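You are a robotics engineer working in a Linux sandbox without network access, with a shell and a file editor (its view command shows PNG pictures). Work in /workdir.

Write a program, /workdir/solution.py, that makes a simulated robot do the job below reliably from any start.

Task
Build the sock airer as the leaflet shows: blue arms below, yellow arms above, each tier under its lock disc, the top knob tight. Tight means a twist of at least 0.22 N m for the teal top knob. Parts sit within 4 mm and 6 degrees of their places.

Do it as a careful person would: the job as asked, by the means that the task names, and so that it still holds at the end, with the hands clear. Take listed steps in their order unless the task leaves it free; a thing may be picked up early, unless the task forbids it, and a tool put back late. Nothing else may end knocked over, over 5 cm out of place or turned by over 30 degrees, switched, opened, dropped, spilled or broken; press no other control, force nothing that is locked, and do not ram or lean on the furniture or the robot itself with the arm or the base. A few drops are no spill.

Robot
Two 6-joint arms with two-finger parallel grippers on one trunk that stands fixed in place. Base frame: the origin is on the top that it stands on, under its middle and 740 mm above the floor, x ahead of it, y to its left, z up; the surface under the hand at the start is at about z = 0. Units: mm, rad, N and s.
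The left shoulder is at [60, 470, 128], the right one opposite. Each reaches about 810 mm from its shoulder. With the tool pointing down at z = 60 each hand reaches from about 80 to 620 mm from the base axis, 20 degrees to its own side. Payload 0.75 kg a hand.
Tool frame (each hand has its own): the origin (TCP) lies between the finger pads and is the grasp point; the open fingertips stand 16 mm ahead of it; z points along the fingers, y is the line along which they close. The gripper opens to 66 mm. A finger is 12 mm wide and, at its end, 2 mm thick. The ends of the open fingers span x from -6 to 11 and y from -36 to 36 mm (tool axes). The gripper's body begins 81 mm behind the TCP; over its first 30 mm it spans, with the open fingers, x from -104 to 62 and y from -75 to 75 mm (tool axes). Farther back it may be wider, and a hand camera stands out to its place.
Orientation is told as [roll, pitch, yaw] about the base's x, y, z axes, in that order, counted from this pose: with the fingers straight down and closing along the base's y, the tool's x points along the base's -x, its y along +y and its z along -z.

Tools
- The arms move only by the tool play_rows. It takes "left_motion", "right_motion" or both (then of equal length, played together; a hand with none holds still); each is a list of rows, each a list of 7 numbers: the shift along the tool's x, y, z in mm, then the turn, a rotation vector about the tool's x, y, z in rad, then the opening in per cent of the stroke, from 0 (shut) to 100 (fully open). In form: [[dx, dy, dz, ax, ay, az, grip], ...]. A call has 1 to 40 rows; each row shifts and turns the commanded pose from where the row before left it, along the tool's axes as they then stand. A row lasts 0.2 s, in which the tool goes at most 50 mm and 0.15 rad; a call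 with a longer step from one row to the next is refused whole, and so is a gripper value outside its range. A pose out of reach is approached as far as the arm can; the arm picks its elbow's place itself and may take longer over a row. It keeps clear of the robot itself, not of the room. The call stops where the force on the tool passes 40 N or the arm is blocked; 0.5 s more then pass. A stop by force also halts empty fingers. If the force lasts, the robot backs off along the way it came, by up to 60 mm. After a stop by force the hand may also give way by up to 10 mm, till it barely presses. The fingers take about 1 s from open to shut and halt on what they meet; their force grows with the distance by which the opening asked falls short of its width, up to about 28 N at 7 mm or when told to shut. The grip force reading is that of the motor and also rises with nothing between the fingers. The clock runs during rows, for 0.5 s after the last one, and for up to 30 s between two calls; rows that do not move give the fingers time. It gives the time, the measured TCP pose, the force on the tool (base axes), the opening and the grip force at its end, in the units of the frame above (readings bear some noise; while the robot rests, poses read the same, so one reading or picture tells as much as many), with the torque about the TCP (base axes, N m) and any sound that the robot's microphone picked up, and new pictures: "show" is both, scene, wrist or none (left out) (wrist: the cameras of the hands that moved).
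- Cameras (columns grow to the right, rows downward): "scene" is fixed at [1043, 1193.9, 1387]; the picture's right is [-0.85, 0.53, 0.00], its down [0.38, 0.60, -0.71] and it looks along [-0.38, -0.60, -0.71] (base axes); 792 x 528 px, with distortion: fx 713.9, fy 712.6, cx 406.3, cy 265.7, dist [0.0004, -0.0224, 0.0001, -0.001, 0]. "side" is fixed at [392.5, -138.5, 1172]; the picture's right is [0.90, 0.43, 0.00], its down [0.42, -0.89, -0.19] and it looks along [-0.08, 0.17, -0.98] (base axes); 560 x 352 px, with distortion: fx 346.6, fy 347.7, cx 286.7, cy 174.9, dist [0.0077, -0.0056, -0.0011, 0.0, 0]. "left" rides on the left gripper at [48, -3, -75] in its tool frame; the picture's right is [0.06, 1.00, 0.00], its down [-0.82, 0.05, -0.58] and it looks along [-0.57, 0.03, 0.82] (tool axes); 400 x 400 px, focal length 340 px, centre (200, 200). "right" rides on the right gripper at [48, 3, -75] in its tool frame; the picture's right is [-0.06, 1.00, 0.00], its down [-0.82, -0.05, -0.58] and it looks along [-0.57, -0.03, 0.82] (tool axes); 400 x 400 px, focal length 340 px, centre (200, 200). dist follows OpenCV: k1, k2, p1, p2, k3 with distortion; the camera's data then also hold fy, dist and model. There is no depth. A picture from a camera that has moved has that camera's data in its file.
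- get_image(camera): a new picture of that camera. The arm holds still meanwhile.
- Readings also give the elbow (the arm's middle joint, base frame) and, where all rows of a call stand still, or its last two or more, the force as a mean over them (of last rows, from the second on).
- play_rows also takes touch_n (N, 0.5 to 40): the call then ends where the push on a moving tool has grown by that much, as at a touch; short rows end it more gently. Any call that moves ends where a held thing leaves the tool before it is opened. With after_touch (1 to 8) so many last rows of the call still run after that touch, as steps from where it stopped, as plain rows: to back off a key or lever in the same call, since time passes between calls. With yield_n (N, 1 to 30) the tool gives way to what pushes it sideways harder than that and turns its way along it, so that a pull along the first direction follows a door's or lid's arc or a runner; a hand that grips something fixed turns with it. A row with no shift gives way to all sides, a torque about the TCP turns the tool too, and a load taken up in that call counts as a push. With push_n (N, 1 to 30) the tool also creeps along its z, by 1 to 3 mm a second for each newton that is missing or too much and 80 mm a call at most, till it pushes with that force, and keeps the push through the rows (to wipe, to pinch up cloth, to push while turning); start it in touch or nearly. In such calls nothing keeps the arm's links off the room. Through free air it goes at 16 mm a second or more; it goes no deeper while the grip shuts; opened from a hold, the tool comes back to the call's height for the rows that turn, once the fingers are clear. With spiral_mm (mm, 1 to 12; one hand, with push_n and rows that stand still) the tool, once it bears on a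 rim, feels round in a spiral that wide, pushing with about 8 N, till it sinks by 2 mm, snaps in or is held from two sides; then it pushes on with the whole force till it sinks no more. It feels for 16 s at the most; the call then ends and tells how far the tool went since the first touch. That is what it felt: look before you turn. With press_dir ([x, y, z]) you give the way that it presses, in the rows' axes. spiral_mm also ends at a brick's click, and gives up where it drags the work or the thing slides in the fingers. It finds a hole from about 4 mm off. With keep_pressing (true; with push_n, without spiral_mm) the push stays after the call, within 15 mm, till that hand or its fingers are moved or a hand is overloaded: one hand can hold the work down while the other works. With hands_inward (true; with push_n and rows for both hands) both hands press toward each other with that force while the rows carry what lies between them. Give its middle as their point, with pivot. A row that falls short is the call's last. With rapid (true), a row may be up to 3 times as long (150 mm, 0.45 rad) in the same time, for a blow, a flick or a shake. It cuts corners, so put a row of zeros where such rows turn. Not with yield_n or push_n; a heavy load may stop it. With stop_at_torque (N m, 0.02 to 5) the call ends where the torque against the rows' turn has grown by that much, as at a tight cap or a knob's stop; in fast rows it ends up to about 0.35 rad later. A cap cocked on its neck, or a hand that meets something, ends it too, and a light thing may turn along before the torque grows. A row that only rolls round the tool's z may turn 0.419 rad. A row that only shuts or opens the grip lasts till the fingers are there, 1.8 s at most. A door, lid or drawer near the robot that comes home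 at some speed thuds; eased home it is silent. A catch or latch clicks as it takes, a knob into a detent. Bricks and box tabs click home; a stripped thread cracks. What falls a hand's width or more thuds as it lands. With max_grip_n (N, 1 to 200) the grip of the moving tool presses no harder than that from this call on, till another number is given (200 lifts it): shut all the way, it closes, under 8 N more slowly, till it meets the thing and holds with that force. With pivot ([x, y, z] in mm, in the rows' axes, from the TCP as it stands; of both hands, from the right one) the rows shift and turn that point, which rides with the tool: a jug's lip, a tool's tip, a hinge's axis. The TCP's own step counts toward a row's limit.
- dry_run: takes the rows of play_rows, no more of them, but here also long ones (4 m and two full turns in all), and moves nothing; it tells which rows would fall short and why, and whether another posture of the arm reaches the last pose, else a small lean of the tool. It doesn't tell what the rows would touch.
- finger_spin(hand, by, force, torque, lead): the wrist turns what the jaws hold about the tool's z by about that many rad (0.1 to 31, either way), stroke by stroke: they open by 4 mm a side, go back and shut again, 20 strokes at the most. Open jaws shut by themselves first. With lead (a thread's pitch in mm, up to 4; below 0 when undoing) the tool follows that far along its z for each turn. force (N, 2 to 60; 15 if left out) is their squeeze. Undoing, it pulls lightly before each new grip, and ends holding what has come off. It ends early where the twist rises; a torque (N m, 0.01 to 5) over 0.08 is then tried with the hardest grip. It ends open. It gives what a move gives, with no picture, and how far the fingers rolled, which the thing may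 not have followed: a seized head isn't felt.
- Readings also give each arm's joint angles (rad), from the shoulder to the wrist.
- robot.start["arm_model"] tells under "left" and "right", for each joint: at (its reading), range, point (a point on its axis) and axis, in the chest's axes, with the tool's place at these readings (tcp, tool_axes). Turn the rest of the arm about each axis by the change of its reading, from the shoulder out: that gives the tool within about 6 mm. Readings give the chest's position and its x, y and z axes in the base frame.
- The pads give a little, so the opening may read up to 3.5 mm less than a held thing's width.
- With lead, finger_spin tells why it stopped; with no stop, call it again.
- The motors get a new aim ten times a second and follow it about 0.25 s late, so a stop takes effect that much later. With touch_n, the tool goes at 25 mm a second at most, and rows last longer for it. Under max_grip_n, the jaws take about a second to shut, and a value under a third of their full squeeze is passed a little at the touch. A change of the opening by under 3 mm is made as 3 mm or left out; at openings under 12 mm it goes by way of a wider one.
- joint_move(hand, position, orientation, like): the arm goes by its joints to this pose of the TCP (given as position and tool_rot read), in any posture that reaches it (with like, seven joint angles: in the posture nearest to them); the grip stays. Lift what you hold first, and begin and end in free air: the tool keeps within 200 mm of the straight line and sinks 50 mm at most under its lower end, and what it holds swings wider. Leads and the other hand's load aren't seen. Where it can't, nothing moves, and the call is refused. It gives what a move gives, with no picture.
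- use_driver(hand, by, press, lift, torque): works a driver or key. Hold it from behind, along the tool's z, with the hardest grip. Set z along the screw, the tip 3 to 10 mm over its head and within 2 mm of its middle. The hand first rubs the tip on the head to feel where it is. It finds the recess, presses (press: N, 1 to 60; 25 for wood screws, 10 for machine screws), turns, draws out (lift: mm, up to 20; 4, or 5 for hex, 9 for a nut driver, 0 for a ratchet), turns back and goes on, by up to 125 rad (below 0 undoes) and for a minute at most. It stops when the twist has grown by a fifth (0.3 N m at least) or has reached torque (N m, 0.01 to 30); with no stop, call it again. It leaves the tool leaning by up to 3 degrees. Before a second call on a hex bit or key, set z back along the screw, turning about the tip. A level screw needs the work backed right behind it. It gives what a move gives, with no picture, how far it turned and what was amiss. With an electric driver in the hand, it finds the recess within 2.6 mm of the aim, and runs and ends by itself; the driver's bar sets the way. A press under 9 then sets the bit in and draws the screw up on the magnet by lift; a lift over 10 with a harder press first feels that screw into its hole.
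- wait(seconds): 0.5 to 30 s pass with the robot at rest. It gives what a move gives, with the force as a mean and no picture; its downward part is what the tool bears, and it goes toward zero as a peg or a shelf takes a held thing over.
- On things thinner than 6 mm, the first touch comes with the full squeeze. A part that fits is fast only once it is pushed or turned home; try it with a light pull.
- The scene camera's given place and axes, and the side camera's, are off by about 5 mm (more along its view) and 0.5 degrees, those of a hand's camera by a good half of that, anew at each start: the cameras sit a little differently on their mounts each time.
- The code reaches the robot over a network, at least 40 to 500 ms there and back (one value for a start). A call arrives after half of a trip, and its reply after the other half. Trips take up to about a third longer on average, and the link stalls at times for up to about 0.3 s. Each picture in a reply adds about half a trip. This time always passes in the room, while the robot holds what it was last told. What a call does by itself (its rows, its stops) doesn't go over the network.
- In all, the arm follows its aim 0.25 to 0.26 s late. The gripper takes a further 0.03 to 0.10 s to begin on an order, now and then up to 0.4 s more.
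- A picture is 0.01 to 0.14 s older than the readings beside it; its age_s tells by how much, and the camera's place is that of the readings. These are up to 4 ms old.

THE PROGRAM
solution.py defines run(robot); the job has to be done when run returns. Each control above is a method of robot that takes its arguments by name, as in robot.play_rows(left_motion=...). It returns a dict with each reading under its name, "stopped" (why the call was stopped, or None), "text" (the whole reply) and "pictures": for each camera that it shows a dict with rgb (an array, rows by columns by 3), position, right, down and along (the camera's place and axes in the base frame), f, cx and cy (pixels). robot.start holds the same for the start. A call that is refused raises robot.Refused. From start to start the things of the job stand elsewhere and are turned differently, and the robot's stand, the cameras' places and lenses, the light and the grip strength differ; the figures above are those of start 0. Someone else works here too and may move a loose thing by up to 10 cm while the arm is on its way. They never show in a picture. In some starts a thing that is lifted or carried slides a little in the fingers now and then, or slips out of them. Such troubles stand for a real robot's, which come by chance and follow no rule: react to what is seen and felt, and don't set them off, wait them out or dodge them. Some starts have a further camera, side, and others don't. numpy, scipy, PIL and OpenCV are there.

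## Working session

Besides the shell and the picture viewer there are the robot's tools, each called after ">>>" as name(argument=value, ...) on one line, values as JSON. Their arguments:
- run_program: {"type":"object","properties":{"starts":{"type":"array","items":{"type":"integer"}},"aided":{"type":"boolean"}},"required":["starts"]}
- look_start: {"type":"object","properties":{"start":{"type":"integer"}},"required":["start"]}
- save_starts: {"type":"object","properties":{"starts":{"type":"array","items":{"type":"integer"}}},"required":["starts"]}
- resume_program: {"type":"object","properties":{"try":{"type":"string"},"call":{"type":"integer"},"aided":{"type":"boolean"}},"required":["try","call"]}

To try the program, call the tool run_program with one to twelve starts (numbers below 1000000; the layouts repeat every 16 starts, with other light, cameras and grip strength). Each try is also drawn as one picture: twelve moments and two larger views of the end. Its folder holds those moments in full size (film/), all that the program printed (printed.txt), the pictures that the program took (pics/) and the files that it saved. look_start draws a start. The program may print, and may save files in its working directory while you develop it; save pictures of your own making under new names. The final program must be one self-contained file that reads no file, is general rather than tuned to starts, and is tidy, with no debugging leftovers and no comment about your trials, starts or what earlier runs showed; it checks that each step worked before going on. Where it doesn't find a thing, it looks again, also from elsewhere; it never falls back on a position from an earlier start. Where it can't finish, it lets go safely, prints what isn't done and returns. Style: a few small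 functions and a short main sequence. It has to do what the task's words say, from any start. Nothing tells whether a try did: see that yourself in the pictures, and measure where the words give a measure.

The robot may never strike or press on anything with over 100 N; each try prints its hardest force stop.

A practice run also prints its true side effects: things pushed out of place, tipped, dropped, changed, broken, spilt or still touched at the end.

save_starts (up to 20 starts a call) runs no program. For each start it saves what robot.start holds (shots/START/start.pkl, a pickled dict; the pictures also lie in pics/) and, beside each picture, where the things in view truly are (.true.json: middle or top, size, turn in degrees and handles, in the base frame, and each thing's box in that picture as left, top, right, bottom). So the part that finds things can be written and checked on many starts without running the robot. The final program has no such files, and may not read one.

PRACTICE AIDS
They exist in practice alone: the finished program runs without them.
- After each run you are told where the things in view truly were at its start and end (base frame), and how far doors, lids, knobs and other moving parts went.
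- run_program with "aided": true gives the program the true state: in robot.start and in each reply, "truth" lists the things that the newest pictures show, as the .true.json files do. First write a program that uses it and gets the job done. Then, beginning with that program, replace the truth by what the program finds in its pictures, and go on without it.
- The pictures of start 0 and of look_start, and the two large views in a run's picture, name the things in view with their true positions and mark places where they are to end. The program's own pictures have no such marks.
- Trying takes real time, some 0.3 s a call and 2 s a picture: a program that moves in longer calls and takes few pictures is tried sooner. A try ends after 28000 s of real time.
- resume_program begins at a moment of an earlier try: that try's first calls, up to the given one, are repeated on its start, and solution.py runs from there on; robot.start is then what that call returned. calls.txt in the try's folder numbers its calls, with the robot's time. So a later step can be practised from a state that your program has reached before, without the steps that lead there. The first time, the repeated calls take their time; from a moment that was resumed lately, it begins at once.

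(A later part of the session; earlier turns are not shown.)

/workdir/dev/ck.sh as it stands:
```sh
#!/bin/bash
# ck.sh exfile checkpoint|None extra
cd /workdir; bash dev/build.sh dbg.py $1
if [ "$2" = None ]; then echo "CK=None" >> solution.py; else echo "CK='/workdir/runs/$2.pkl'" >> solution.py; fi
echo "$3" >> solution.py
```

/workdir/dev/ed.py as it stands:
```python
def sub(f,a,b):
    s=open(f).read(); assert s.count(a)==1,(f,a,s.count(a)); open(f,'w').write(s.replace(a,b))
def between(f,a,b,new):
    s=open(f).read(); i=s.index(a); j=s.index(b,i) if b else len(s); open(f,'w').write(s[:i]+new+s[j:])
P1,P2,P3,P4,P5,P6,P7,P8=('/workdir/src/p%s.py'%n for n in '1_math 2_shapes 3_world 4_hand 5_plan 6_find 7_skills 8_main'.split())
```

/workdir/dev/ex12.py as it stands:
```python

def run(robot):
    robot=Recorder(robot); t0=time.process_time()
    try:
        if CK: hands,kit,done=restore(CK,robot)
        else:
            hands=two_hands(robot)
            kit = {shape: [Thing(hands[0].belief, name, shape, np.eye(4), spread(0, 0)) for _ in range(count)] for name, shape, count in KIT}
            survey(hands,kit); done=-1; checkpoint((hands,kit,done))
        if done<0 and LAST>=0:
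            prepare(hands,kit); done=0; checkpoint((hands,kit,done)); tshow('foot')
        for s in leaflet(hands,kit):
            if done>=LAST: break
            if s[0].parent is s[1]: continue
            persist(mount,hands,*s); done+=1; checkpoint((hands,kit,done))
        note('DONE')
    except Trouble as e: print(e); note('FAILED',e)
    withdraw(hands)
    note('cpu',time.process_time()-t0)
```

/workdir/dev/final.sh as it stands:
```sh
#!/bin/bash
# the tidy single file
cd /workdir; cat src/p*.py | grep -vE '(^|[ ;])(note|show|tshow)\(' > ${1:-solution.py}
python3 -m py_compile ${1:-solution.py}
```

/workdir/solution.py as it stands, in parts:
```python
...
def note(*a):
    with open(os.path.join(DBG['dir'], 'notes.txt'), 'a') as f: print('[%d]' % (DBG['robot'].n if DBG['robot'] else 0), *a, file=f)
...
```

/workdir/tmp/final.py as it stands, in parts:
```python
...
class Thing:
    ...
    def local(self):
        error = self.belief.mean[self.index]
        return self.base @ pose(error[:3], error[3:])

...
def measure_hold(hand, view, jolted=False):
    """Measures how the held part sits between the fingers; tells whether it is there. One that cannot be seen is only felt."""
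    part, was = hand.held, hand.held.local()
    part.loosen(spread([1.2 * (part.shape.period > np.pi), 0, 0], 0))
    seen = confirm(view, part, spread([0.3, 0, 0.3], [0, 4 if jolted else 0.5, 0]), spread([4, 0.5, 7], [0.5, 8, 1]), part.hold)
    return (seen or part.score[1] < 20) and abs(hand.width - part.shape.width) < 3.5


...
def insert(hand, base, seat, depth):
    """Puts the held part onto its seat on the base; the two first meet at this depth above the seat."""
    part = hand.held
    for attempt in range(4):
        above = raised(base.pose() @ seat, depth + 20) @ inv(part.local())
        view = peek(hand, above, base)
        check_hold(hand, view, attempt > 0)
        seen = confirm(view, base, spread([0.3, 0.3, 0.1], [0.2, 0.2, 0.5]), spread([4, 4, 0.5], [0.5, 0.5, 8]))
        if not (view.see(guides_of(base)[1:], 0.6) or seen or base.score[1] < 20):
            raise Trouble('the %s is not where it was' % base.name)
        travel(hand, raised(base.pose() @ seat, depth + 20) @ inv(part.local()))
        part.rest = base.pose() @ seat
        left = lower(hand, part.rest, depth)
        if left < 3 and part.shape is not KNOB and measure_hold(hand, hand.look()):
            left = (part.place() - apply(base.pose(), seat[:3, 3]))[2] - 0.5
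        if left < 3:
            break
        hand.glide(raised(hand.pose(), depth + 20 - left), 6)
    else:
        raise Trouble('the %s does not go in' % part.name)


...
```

```bash
cd /workdir && cat src/p6_find.py src/p6b_locate.py
```

```text
# ---------------------------------------------------------------- finding the parts

TABLE = np.array([[-180, -600], [560, 620]])
SWEEP = [(200, 0, 0, 10), (390, 70, 70, 10), (340, 330, -60, 0), (270, 500, 140, 20), (190, 260, 0, 15), (10, 220, 100, 0)]
CELL = 2.0
RACK_PITCH = 44


def likeness(view, colour):
    """How well each pixel has this colour, from 0 to 1."""
    def rise(value, low, high):
        return np.clip((value - low) / (high - low), 0, 1)

    r, g, b = np.moveaxis(view.image + 1, -1, 0)
    hue = (g - b) / np.maximum(r - b, 12)
    view.camera.tints.append(np.median(np.r_[hue[(r > 1.25 * b) & (hue < 0.62) & (r > 60)], 0.45]))
    hue = hue - np.percentile(view.camera.tints, 30)
    return {'pale': rise(b / r, 0.74, 0.86) * rise(b / r, 1.45, 1.3) * rise(g, 50, 70),
            'teal': rise(g / r, 1.1, 1.3) * rise(b / g, 1.18, 1.08),
            'blue': rise(b / r, 1.15, 1.35) * rise(b / g, 1.05, 1.15),
            'yellow': rise(hue, 0.14, 0.28) * rise((g - b) / r, 0.15, 0.25) * rise(r / g, 0.9, 1),
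            'wood': rise(hue, 0.04, 0.1) * rise(b / r, 0.8, 0.72)}[colour].astype(np.float32)


def scan(view, shape, rest):
    """Poses, like rest but for place and yaw, where the picture has the shape's colour and size, and whether it shows it all."""
    solid, eye = shape.solids[0], view.camera.pose()
    middle = apply(rest, solid.middle)
    floor = np.stack(np.meshgrid(*[np.arange(*span, CELL) for span in TABLE.T], [middle[2] + solid.half[2] / 2], indexing='ij'), -1)[:, :, 0]
    pixels = view.project(floor, eye)
    shown = clear_of(view.mask, pixels).astype(np.float32)
    colour = view.sample(pixels, likeness(view, shape.colour)) * shown
    steps = np.arange(-(count := int((norm(solid.half[:2]) + solid.radius + 14) / CELL)), count + 1) * CELL
    j, i, wide, high = cv2.boundingRect((cv2.blur(colour, (4, 4)) > 0.5).astype(np.uint8))
    floor, shown, colour = (a[max(0, i - count):i + high + count, max(0, j - count):j + wide + count] for a in (floor, shown, colour))
    patch = np.stack(np.meshgrid(steps, steps, [0], indexing='ij'), -1)[:, :, 0]
    scores, whole, yaws = [], [], [0.0] if solid.radius else np.arange(0, np.pi, (10 if shape is HOLDER else 4) * DEG)
    for yaw in yaws:
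        out = Solid(-solid.half - 99 * Z, solid.half + 99 * Z, solid.radius).distance(patch @ spin(2, yaw))
        core, band = ((a / a.sum()).astype(np.float32) for a in (out < 0, (out > 2) & (out < 12)))
        inner, outer, inner_shown, outer_shown = (cv2.filter2D(a, -1, k, borderType=0) for a in (colour, shown) for k in (core, band))
        scores.append((inner - outer * inner_shown / (outer_shown + 0.01)) / np.sqrt(inner_shown.clip(0.3)))
        whole.append(outer_shown > (0.985 if shape.period > np.pi else 0.7))
    best, found = np.max(scores, 0), []
    peaks = np.argwhere((best > 0.4) & (best == cv2.dilate(best, np.ones((13, 13)))))
    for i, j in sorted(peaks, key=lambda peak: -best[tuple(peak)])[:8]:
        k = np.argmax([score[i, j] for score in scores])
        found.append((best[i, j], pose(floor[i, j] * [1, 1, 0], yaws[k] * Z) @ pose(-middle * [1, 1, 0]) @ rest, whole[k][i, j]))
    return found


def middle_of(shape, T):
    return apply(T, shape.solids[0].middle)


def vacant(belief, shape, T):
    """Whether the middle of a shape at this pose is clear of all that is known."""
    middle = middle_of(shape, T)
    column = middle + np.outer([-20, 0, 20], Z) * (middle[2] > 25)
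    return all(other.shape.distance(apply(inv(other.pose()), column)).min() > (-1 if other.shape is ROOM else 14)
               for other in belief.things + belief.fixtures[:1])


def poles_seen(view, holder, poles):
    """Tries both ways in which the poles may stand on their holder."""
    belief, tries = view.belief, []
    start = belief.state()
    for side in (35, -35):
        belief.go_back(start)
        for pole in poles:
            pole.put(pose((side if pole.shape is LONG_POLE else -side, 0, 16)), spread([0.7, 0.7, 0.2], [0.2, 0.2, 3]), holder)
        view.see(poles, 0.4, 6)
        tries.append((min(pole.score[0] for pole in poles), belief.state(), [pole.base for pole in poles]))
    worse, better = sorted(tries, key=lambda t: t[0])
    if better[0] < max(0.45, worse[0] + 0.15):
        return False
    belief.go_back(better[1])
    for pole, base in zip(poles, better[2]):
        pole.base = base
    belief.things += poles
    return True


def discover(view, parts):
    """Looks in the picture for those of the parts whose place is not known; returns places worth a better look."""
    belief, leads = view.belief, []
    poles = [part for part in parts if not part.shape.colour and part not in belief.things]
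    for shape in dict.fromkeys(part.shape for part in parts if part.shape.colour):
        missing = [part for part in parts if part.shape is shape and part not in belief.things]
        for score, T, whole in scan(view, shape, pose(50 * Z * (shape.period > np.pi))) if missing else ():
            if missing and vacant(belief, shape, T):
                missing[0].put(T, spread([40, 40, 0.3], [0.3, 0.3, {0: 0, SIXTH: 20}.get(shape.period, 3)]))
                before, least = belief.state(), 0.78 if shape is DISC else 0.5 if shape in (HOLDER, FOOT, DISH, KNOB) else 0.65
                if whole and view.see(missing[:1], least, 12) and (shape is not HOLDER or poles_seen(view, missing[0], poles)):
                    belief.things.append(missing.pop(0))
                    leads += [(0.4, shape, T @ pose(side * RACK_PITCH * Y)) for side in (1, -1) if shape.period > np.pi]
                else:
                    belief.go_back(before)
                    leads.append((score, shape, T))
    return leads


def glance(hands, point, *how):
    """A picture of a point by the nearer hand that can take it, with all known things in it measured."""
    for hand in sorted(hands, key=lambda hand: norm(hand.links.shoulder - point)):
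        try:
            view = look_at(hand, point, *how)
        except Trouble:
            continue
        view.see([thing for thing in hand.belief.things if thing.shape.colour])
        return view
    return None


def confirm(view, part, doubt, wide, about=np.eye(4)):
    """Measures a part that should be in view; if it does not fit well at once, a wider search may find a clearly better fit."""
    start, tries = part.belief.state(), []
    for more, handicap in ((doubt, 0), (doubt + wide, 0.12)):
        part.belief.go_back(start)
        part.loosen(more, about)
        if view.see([part], 0.4 if part.shape is KNOB or not part.shape.colour and part.failures else 0.55):
            tries.append((part.score[0] - handicap, part.belief.state()))
        if part.score[0] > 0.75:
            break
    part.belief.go_back(max(tries, key=lambda t: t[0])[1] if tries else start)
    return bool(tries)


def sweep(hands, lap):
    """Pictures of the whole table; each lap takes them from other sides."""
    for hand, side in zip(hands, (1, -1)):
        for x, y, turn, slant in SWEEP:
            point = np.array([x, side * y, 0.0])
            yield glance([hand], point, 380, slant * DEG, np.arctan2(*(point - hand.links.shoulder)[1::-1]) + side * turn * DEG + 2 * lap)


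def follow_up(hands, parts, leads, visited, count):
    """Pictures of the places that are most likely to hold one of the parts that are missing."""
    belief = hands[0].belief
    for _ in range(count):
        leads[:] = [(score, shape, T) for score, shape, T in leads
                    if any(part.shape is shape and part not in belief.things for part in parts) and vacant(belief, shape, T)]
        if leads:
            visits = [sum(norm(middle_of(shape, T) - point) < 30 for point in visited) for _, shape, T in leads]
            k = np.argmax([lead[0] - 0.3 * n for lead, n in zip(leads, visits)])
            _, shape, T = leads.pop(k) if visits[k] else leads[k]
            visited.append(middle_of(shape, T))
            high = shape is HOLDER
            yield glance(hands, visited[-1] + 70 * high * Z, 330, 20 * DEG * (high or visits[k] > 0), CHANCE.uniform(0, 7) if visits[k] else None)


def search(hands, parts, leads=()):
    """Looks over the table, and closer at all that may be a part, till the place of each part is known. Leads given come first.
    A lap that falls short may have taken a hub for a disc, so the next one seeks the discs anew."""
    belief, leads, visited = hands[0].belief, list(leads), []
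    for lap in range(4):
        belief.things = [thing for thing in belief.things if thing not in parts or thing.shape is not DISC]
        for view in itertools.chain(follow_up(hands, parts, leads, visited, 4), sweep(hands, lap), follow_up(hands, parts, leads, visited, 20)):
            leads += discover(view, parts) if view else []
            missing = [part.name for part in parts if part not in belief.things]
            if not missing:
                return
    raise Trouble('cannot find the ' + ', '.join(missing))


def orient(hands, arms):
    """Turns each arm's frame so that it begins at the end under which the tab is seen."""
    for arm in arms:
        for attempt in range(6):
            if abs(arm.vote) < 0.3:
                heading = yaw_of(arm.pose()) + np.pi / 2 + np.pi * attempt
                view = glance(hands, middle_of(arm.shape, arm.pose()), 350, 35 * DEG, heading)
                for other in arms if view else ():
                    other.vote += tab_vote(view, other)
        if abs(arm.vote) < 0.3:
            raise Trouble('cannot tell the ends of a %s apart' % arm.name)
    for arm in arms:
        if arm.vote < 0:
            arm.put(arm.pose() @ pose(2 * arm.shape.solids[0].middle * X, np.pi * Z), spread([1, 1, 0.3], 0.3))
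            arm.vote *= -1


def tab_vote(view, arm):
    """Sets the arm's ends by a picture from its side, and tells how much more its first end looks like the tab than the other does."""
    T, eye, bar = arm.pose(), view.camera.pose(), arm.shape.solids[0]
    sight, shifts = unit(apply(inv(T), eye[:3, 3]) - bar.middle), np.arange(-14, 14.1)
    ends = np.array([(side * (bar.half[0] + out), 0, 5) for out in (-4, -2, 2, 4) for side in (-1, 1)]) + bar.middle
    pixels = view.project(apply(T, ends + shifts[:, None, None] * X), eye)
    if arm.score[0] < 0.45 or abs(sight[1]) < 0.4 or not clear_of(view.mask, pixels[8:-8]).all():
        return 0.0
    fits = view.sample(pixels, likeness(view, arm.shape.colour)) @ np.repeat([1, -1], 4)
    shift = shifts[fits > fits.max() - 0.5].mean()
    if abs(shift) > 2:
        arm.put(T := T @ pose(shift * X), spread([1.5, 1, 0.3], 0.3))
    tab = np.array([(x, 3.7 * np.sign(sight[1]), z) for x in (-2, 0, 2) for z in (-14, -12, -10)])
    patches = [tab, tab * [-1, 1, 1] + 2 * bar.middle * X, tab * [9, 1.2, 0] + bar.middle - Z]
    tones = np.log(view.sample(view.project(apply(T, patches), eye)).mean(1) + 8)
    first, other = norm((tones - 0.8 * tones.mean(1, keepdims=True))[:2] - (tones[2] - 0.8 * tones[2].mean()), axis=1)
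    return (other - first) / (other + first + 0.1)


def inspect(hands, part):
    """Measures a part, and its turn, from close by; the shiny ones show well only from some sides."""
    for attempt in range(8):
        part.loosen(spread([2, 2, 0.1], [0.1, 0.1, 15 * (part.shape.period == SIXTH)]))
        glance(hands, part.place() + part.shape.top * Z, 135, (20 + 15 * (attempt % 2)) * DEG, 2.4 * attempt if attempt else None)
        if part.score[0] > 0.72 - 0.03 * attempt:
            return
    raise Trouble('cannot see the %s well' % part.name)


def align(hands, thing):
    """Has each hand look at the thing from close by, so that both agree on where it is."""
    for hand in hands:
        hand.belief.blur(hand.index, ARM_DOUBT / 6)
        glance([hand], thing.place() + thing.shape.top * Z, 170, 20 * DEG)

# ---------------------------------------------------------------- finding a part that has fallen or been moved

def rests(shape):
    """The ways in which a shape may come to rest: its turn, how far it may tip about x and y, and points that show from above."""
    first, upright = shape.solids[0], np.eye(3)
    if shape.period > np.pi:
        points = [line((-6, 0, 5), (2 * first.half[0] - 3, 0, 5), 8), line((0, 0, 0), (0, 0, -22), 5)]
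        points += [line(peg.middle + 28 * Z, peg.middle - 12 * Z, 9) for peg in shape.flanks]
        return [(upright, (2, 0.2), np.vstack(points)[:, :3])]
    if shape.colour:
        return [(upright, (0, 0), np.outer([shape.edges[0][0, 2]], Z))]
    return [(upright, (0, 0), np.outer([2 * first.half[2], 2 * first.half[2], shape.top], Z)),
            (spin(1, np.pi / 2) @ spin(2, SIXTH / 2), (0, 0.05), line(0 * Z, shape.top * Z, 10)[:, :3])]


def blobs(view, shape):
    """A map of the spots and ridges that have the shape's colour and thickness and belong to nothing known, with the camera's pose."""
    camera, colour = view.camera, shape.colour or 'pale'
    known = [apply(inv(camera.parent.pose()) @ thing.pose(), solid.skin) for thing in view.belief.near(camera.place(), camera.place(), 350)
             if (thing.shape.colour or 'pale') == colour for solid in thing.shape.solids]
    shown = ~(view.mask | camera.cover(known, 5))
    found, size = likeness(view, colour) * shown, 0.5 * (shape.solids[0].radius or 5)
    return (cv2.GaussianBlur(found, (0, 0), size) - cv2.GaussianBlur(found, (0, 0), 3 * size) - 0.08) * shown, camera, camera.pose()


def best_rest(shape, maps, ruled_out, turn, tip, points):
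    """How well each map shows the pose of this kind that explains them best, and that pose.
    It is sought by its place, height over the table, tips and yaw."""
    centre, corners = points.mean(0), shape.skin[ConvexHull(shape.skin).vertices]

    def poses(state):
        T = np.tile(np.eye(4), (len(state), 1, 1))
        T[:, :3, :3] = R = spin(2, state[:, 5]) @ spin(1, state[:, 4]) @ spin(0, state[:, 3]) @ turn
        T[:, :3, 3] = np.c_[state[:, :2] - (R @ centre)[:, :2], abs(state[:, 2]) - (R[:, 2] @ corners.T).min(1)]
        return T

    def fits(state):
        placed = apply(poses(state), points)
        banned = np.any([other.distance(placed.mean(1)) < 0 for other in ruled_out], 0) | (state[:, :2].clip(*TABLE) != state[:, :2]).any(1)
        shown = [cv2.remap(found, camera.project(placed, eye).astype(np.float32), None, cv2.INTER_LINEAR) for found, camera, eye in maps]
        return np.mean(shown, 2) - banned - abs(state[:, 2]) / 2000

    states = []
    for found, camera, eye in maps:
        odds = found.clip(0).ravel().astype(float) ** 2 + 1e-9
        pixels = np.c_[np.unravel_index(CHANCE.choice(len(odds), 6000, p=odds / odds.sum()), found.shape)[::-1]]
        state = CHANCE.normal(size=(len(pixels), 6)) * [0, 0, 20, *tip, 9]
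        state[::5, 2] *= 6
        probes = apply(poses(state), CHANCE.choice(points, (len(state), 1)))[:, 0]
        rays = np.c_[(pixels - camera.centre) / camera.focal, np.ones(len(pixels))] @ eye[:3, :3].T
        state[:, :2] = (eye[:3, 3] + rays * ((probes[:, 2:] - eye[2, 3]) / rays[:, 2:]) - probes)[:, :2]
        states.append(state[np.argsort(-fits(state).sum(0))[:600 // len(maps)]])
    state = np.vstack(states)
    for size in np.geomspace(1, 0.06, 30):
        tries = state[:, None] + CHANCE.normal(size=(len(state), 10, 6)) * [6, 6, 6, tip[0] / 6, tip[1] / 3, 0.1] * np.linspace(0, size, 10)[:, None]
        scores = fits(tries.reshape(-1, 6)).sum(0).reshape(len(state), -1)
        state = tries[np.arange(len(state)), scores.argmax(1)][np.argsort(-scores.max(1))[:int(20 + 0.85 * len(state))]]
    return fits(state[:1])[:, 0], poses(state[:1])[0]


def verify(hands, part, T):
    """Whether pictures from several sides in a row bear out that the part rests about at T; it may lean on something."""
    hexed, middle = part.shape.period == SIXTH, pose(part.shape.solids[0].middle)
    doubt = spread(5, [2, 2, 20 * (T[2, 2] > 0.7)] if hexed else [5, 5, 5 * (part.shape.period > 0)])
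    wide = spread([3, 3, 7], [18, 18 * (part.shape.period < np.pi), 0]) if part.shape.colour else spread(3, 2)
    part.belief.fixtures.append(Fixture(part.shape, T))
    streak = 0
    for k in range(7):
        if streak == 0:
            part.put(T, 0)
        point = middle_of(part.shape, part.pose()) + 60 * Z * (not part.shape.colour) * T[2, 2]
        view = glance(hands, point, np.clip(270 - 0.4 * point[2], 135, 230), 25 * DEG, 2.4 * k + part.failures)
        seen = view and confirm(view, part, *((0 * doubt, wide / 5) if streak else (doubt, wide)), middle)
        streak = streak + 1 if seen else streak * (streak > 1)
        if streak == 3 or k - streak >= 2 + (k > 1 and part.score[0] > 0.4):
            break
    part.belief.fixtures.pop()
    return streak >= 2


def locate(hands, part):
    """Finds a part however it lies: where it was to rest, or else farther and farther round its last place."""
    point = last = middle_of(part.shape, part.pose()) * [1, 1, 0] + 20 * Z
    rest = part.pose() if part.rest is None else part.rest
    if norm((middle_of(part.shape, rest) - last)[:2]) < 40 and verify(hands, part, rest):
        return part.belief.things.append(part)
    maps, ruled_out, follows, explored = [], [ROOM], 0, 0
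    for k in range(36):
        if view := glance(hands, point, 380, 22 * DEG * (k > 0), 2.4 * k if k else None):
            maps = maps[-7:] + [blobs(view, part.shape)]
        if maps:
            fits, T = max((best_rest(part.shape, maps, ruled_out, *rest) for rest in rests(part.shape)), key=lambda best: best[0].sum())
            point, follows = middle_of(part.shape, T), follows + 1
            note('LOCATE', fits, point, np.arccos(T[2, 2]) / DEG)
            if (fits > 0.1).sum() > 2:
                if verify(hands, part, T):
                    return part.belief.things.append(part)
                ruled_out.append(drum(25, 0, 400, at=point[:2]))
        if not maps or fits.sum() < 0.15 or follows > 3:
            follows, explored = 0, explored + 1
            point = (last + spin(2, 2.4 * explored) @ X * 100 * explored ** 0.5).clip([-50, -550, 0], [480, 550, 99])
    part.put(pose(last), 0)
    raise Trouble('cannot find the ' + part.name)
```

```bash
cd /workdir && python - <<'E'
import sys; sys.path.insert(0,'dev')
from ed import *
sub(P7,"    part, was = hand.held, hand.held.local()\n","    part = hand.held\n    was = part.local(); 0 and note()\n")
E
bash dev/final.sh tmp/final.py; grep -n "was = \|0 and" tmp/final.py; bash dev/ck.sh ex12.py None "LAST=20"; tail -3 solution.py; cat dev/summ.py
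```

```text
832:    hand.other.parked, was = True, hand.other.parked
1169:    if norm((middle_of(part.shape, rest) - last)[:2]) < 40 and verify(hands, part, rest):
1416:    while len(knob.strokes) < 120 and first - last > 32 * DEG:
    note('cpu',time.process_time()-t0)
CK=None
LAST=20
import sys,re,glob,numpy as np
for d in sorted(glob.glob('runs/%s_start*'%sys.argv[1]),key=lambda d:int(d.split('start')[1])):
    if len(sys.argv)>2 and d.split('start')[1] not in sys.argv[2:]: continue
    print('==',d)
    try: L=open(d+'/notes.txt').read().split('\n')
    except OSError: continue
    strokes=[l for l in L if '] stroke' in l]; wr=[l for l in L if 'wring' in l]
    for l in L:
        m=re.match(r'\[(\d+)\] (.*)',l)
        if not m: continue
        t=m[2]; show=False
        if t.startswith(('TROUBLE','FAILED','DONE','GONE','FOUND','REFUSED','cpu','EVENT')): show=True
        if t.startswith('   >>') and 'torque grew' not in t: show=True
        if t.startswith('SEATED'): w=t.split(); show=int(w[-1])>0 or float(w[-2])>2.2
        if t.startswith(('HOLD','RESULT')):
            v=np.array(re.findall(r'-?\d+\.\d*',t),float); show=np.linalg.norm(v[:3])>2.2 or np.linalg.norm(v[3:])>3.5
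        if show: print('  ',l[:170])
    print('   wriggles',sum('WRIGGLE' in l for l in L),'strokes',len(strokes),[l for l in L if 'swing' in l],strokes[-1][:24] if strokes else '',wr[-1] if wr else '')
```

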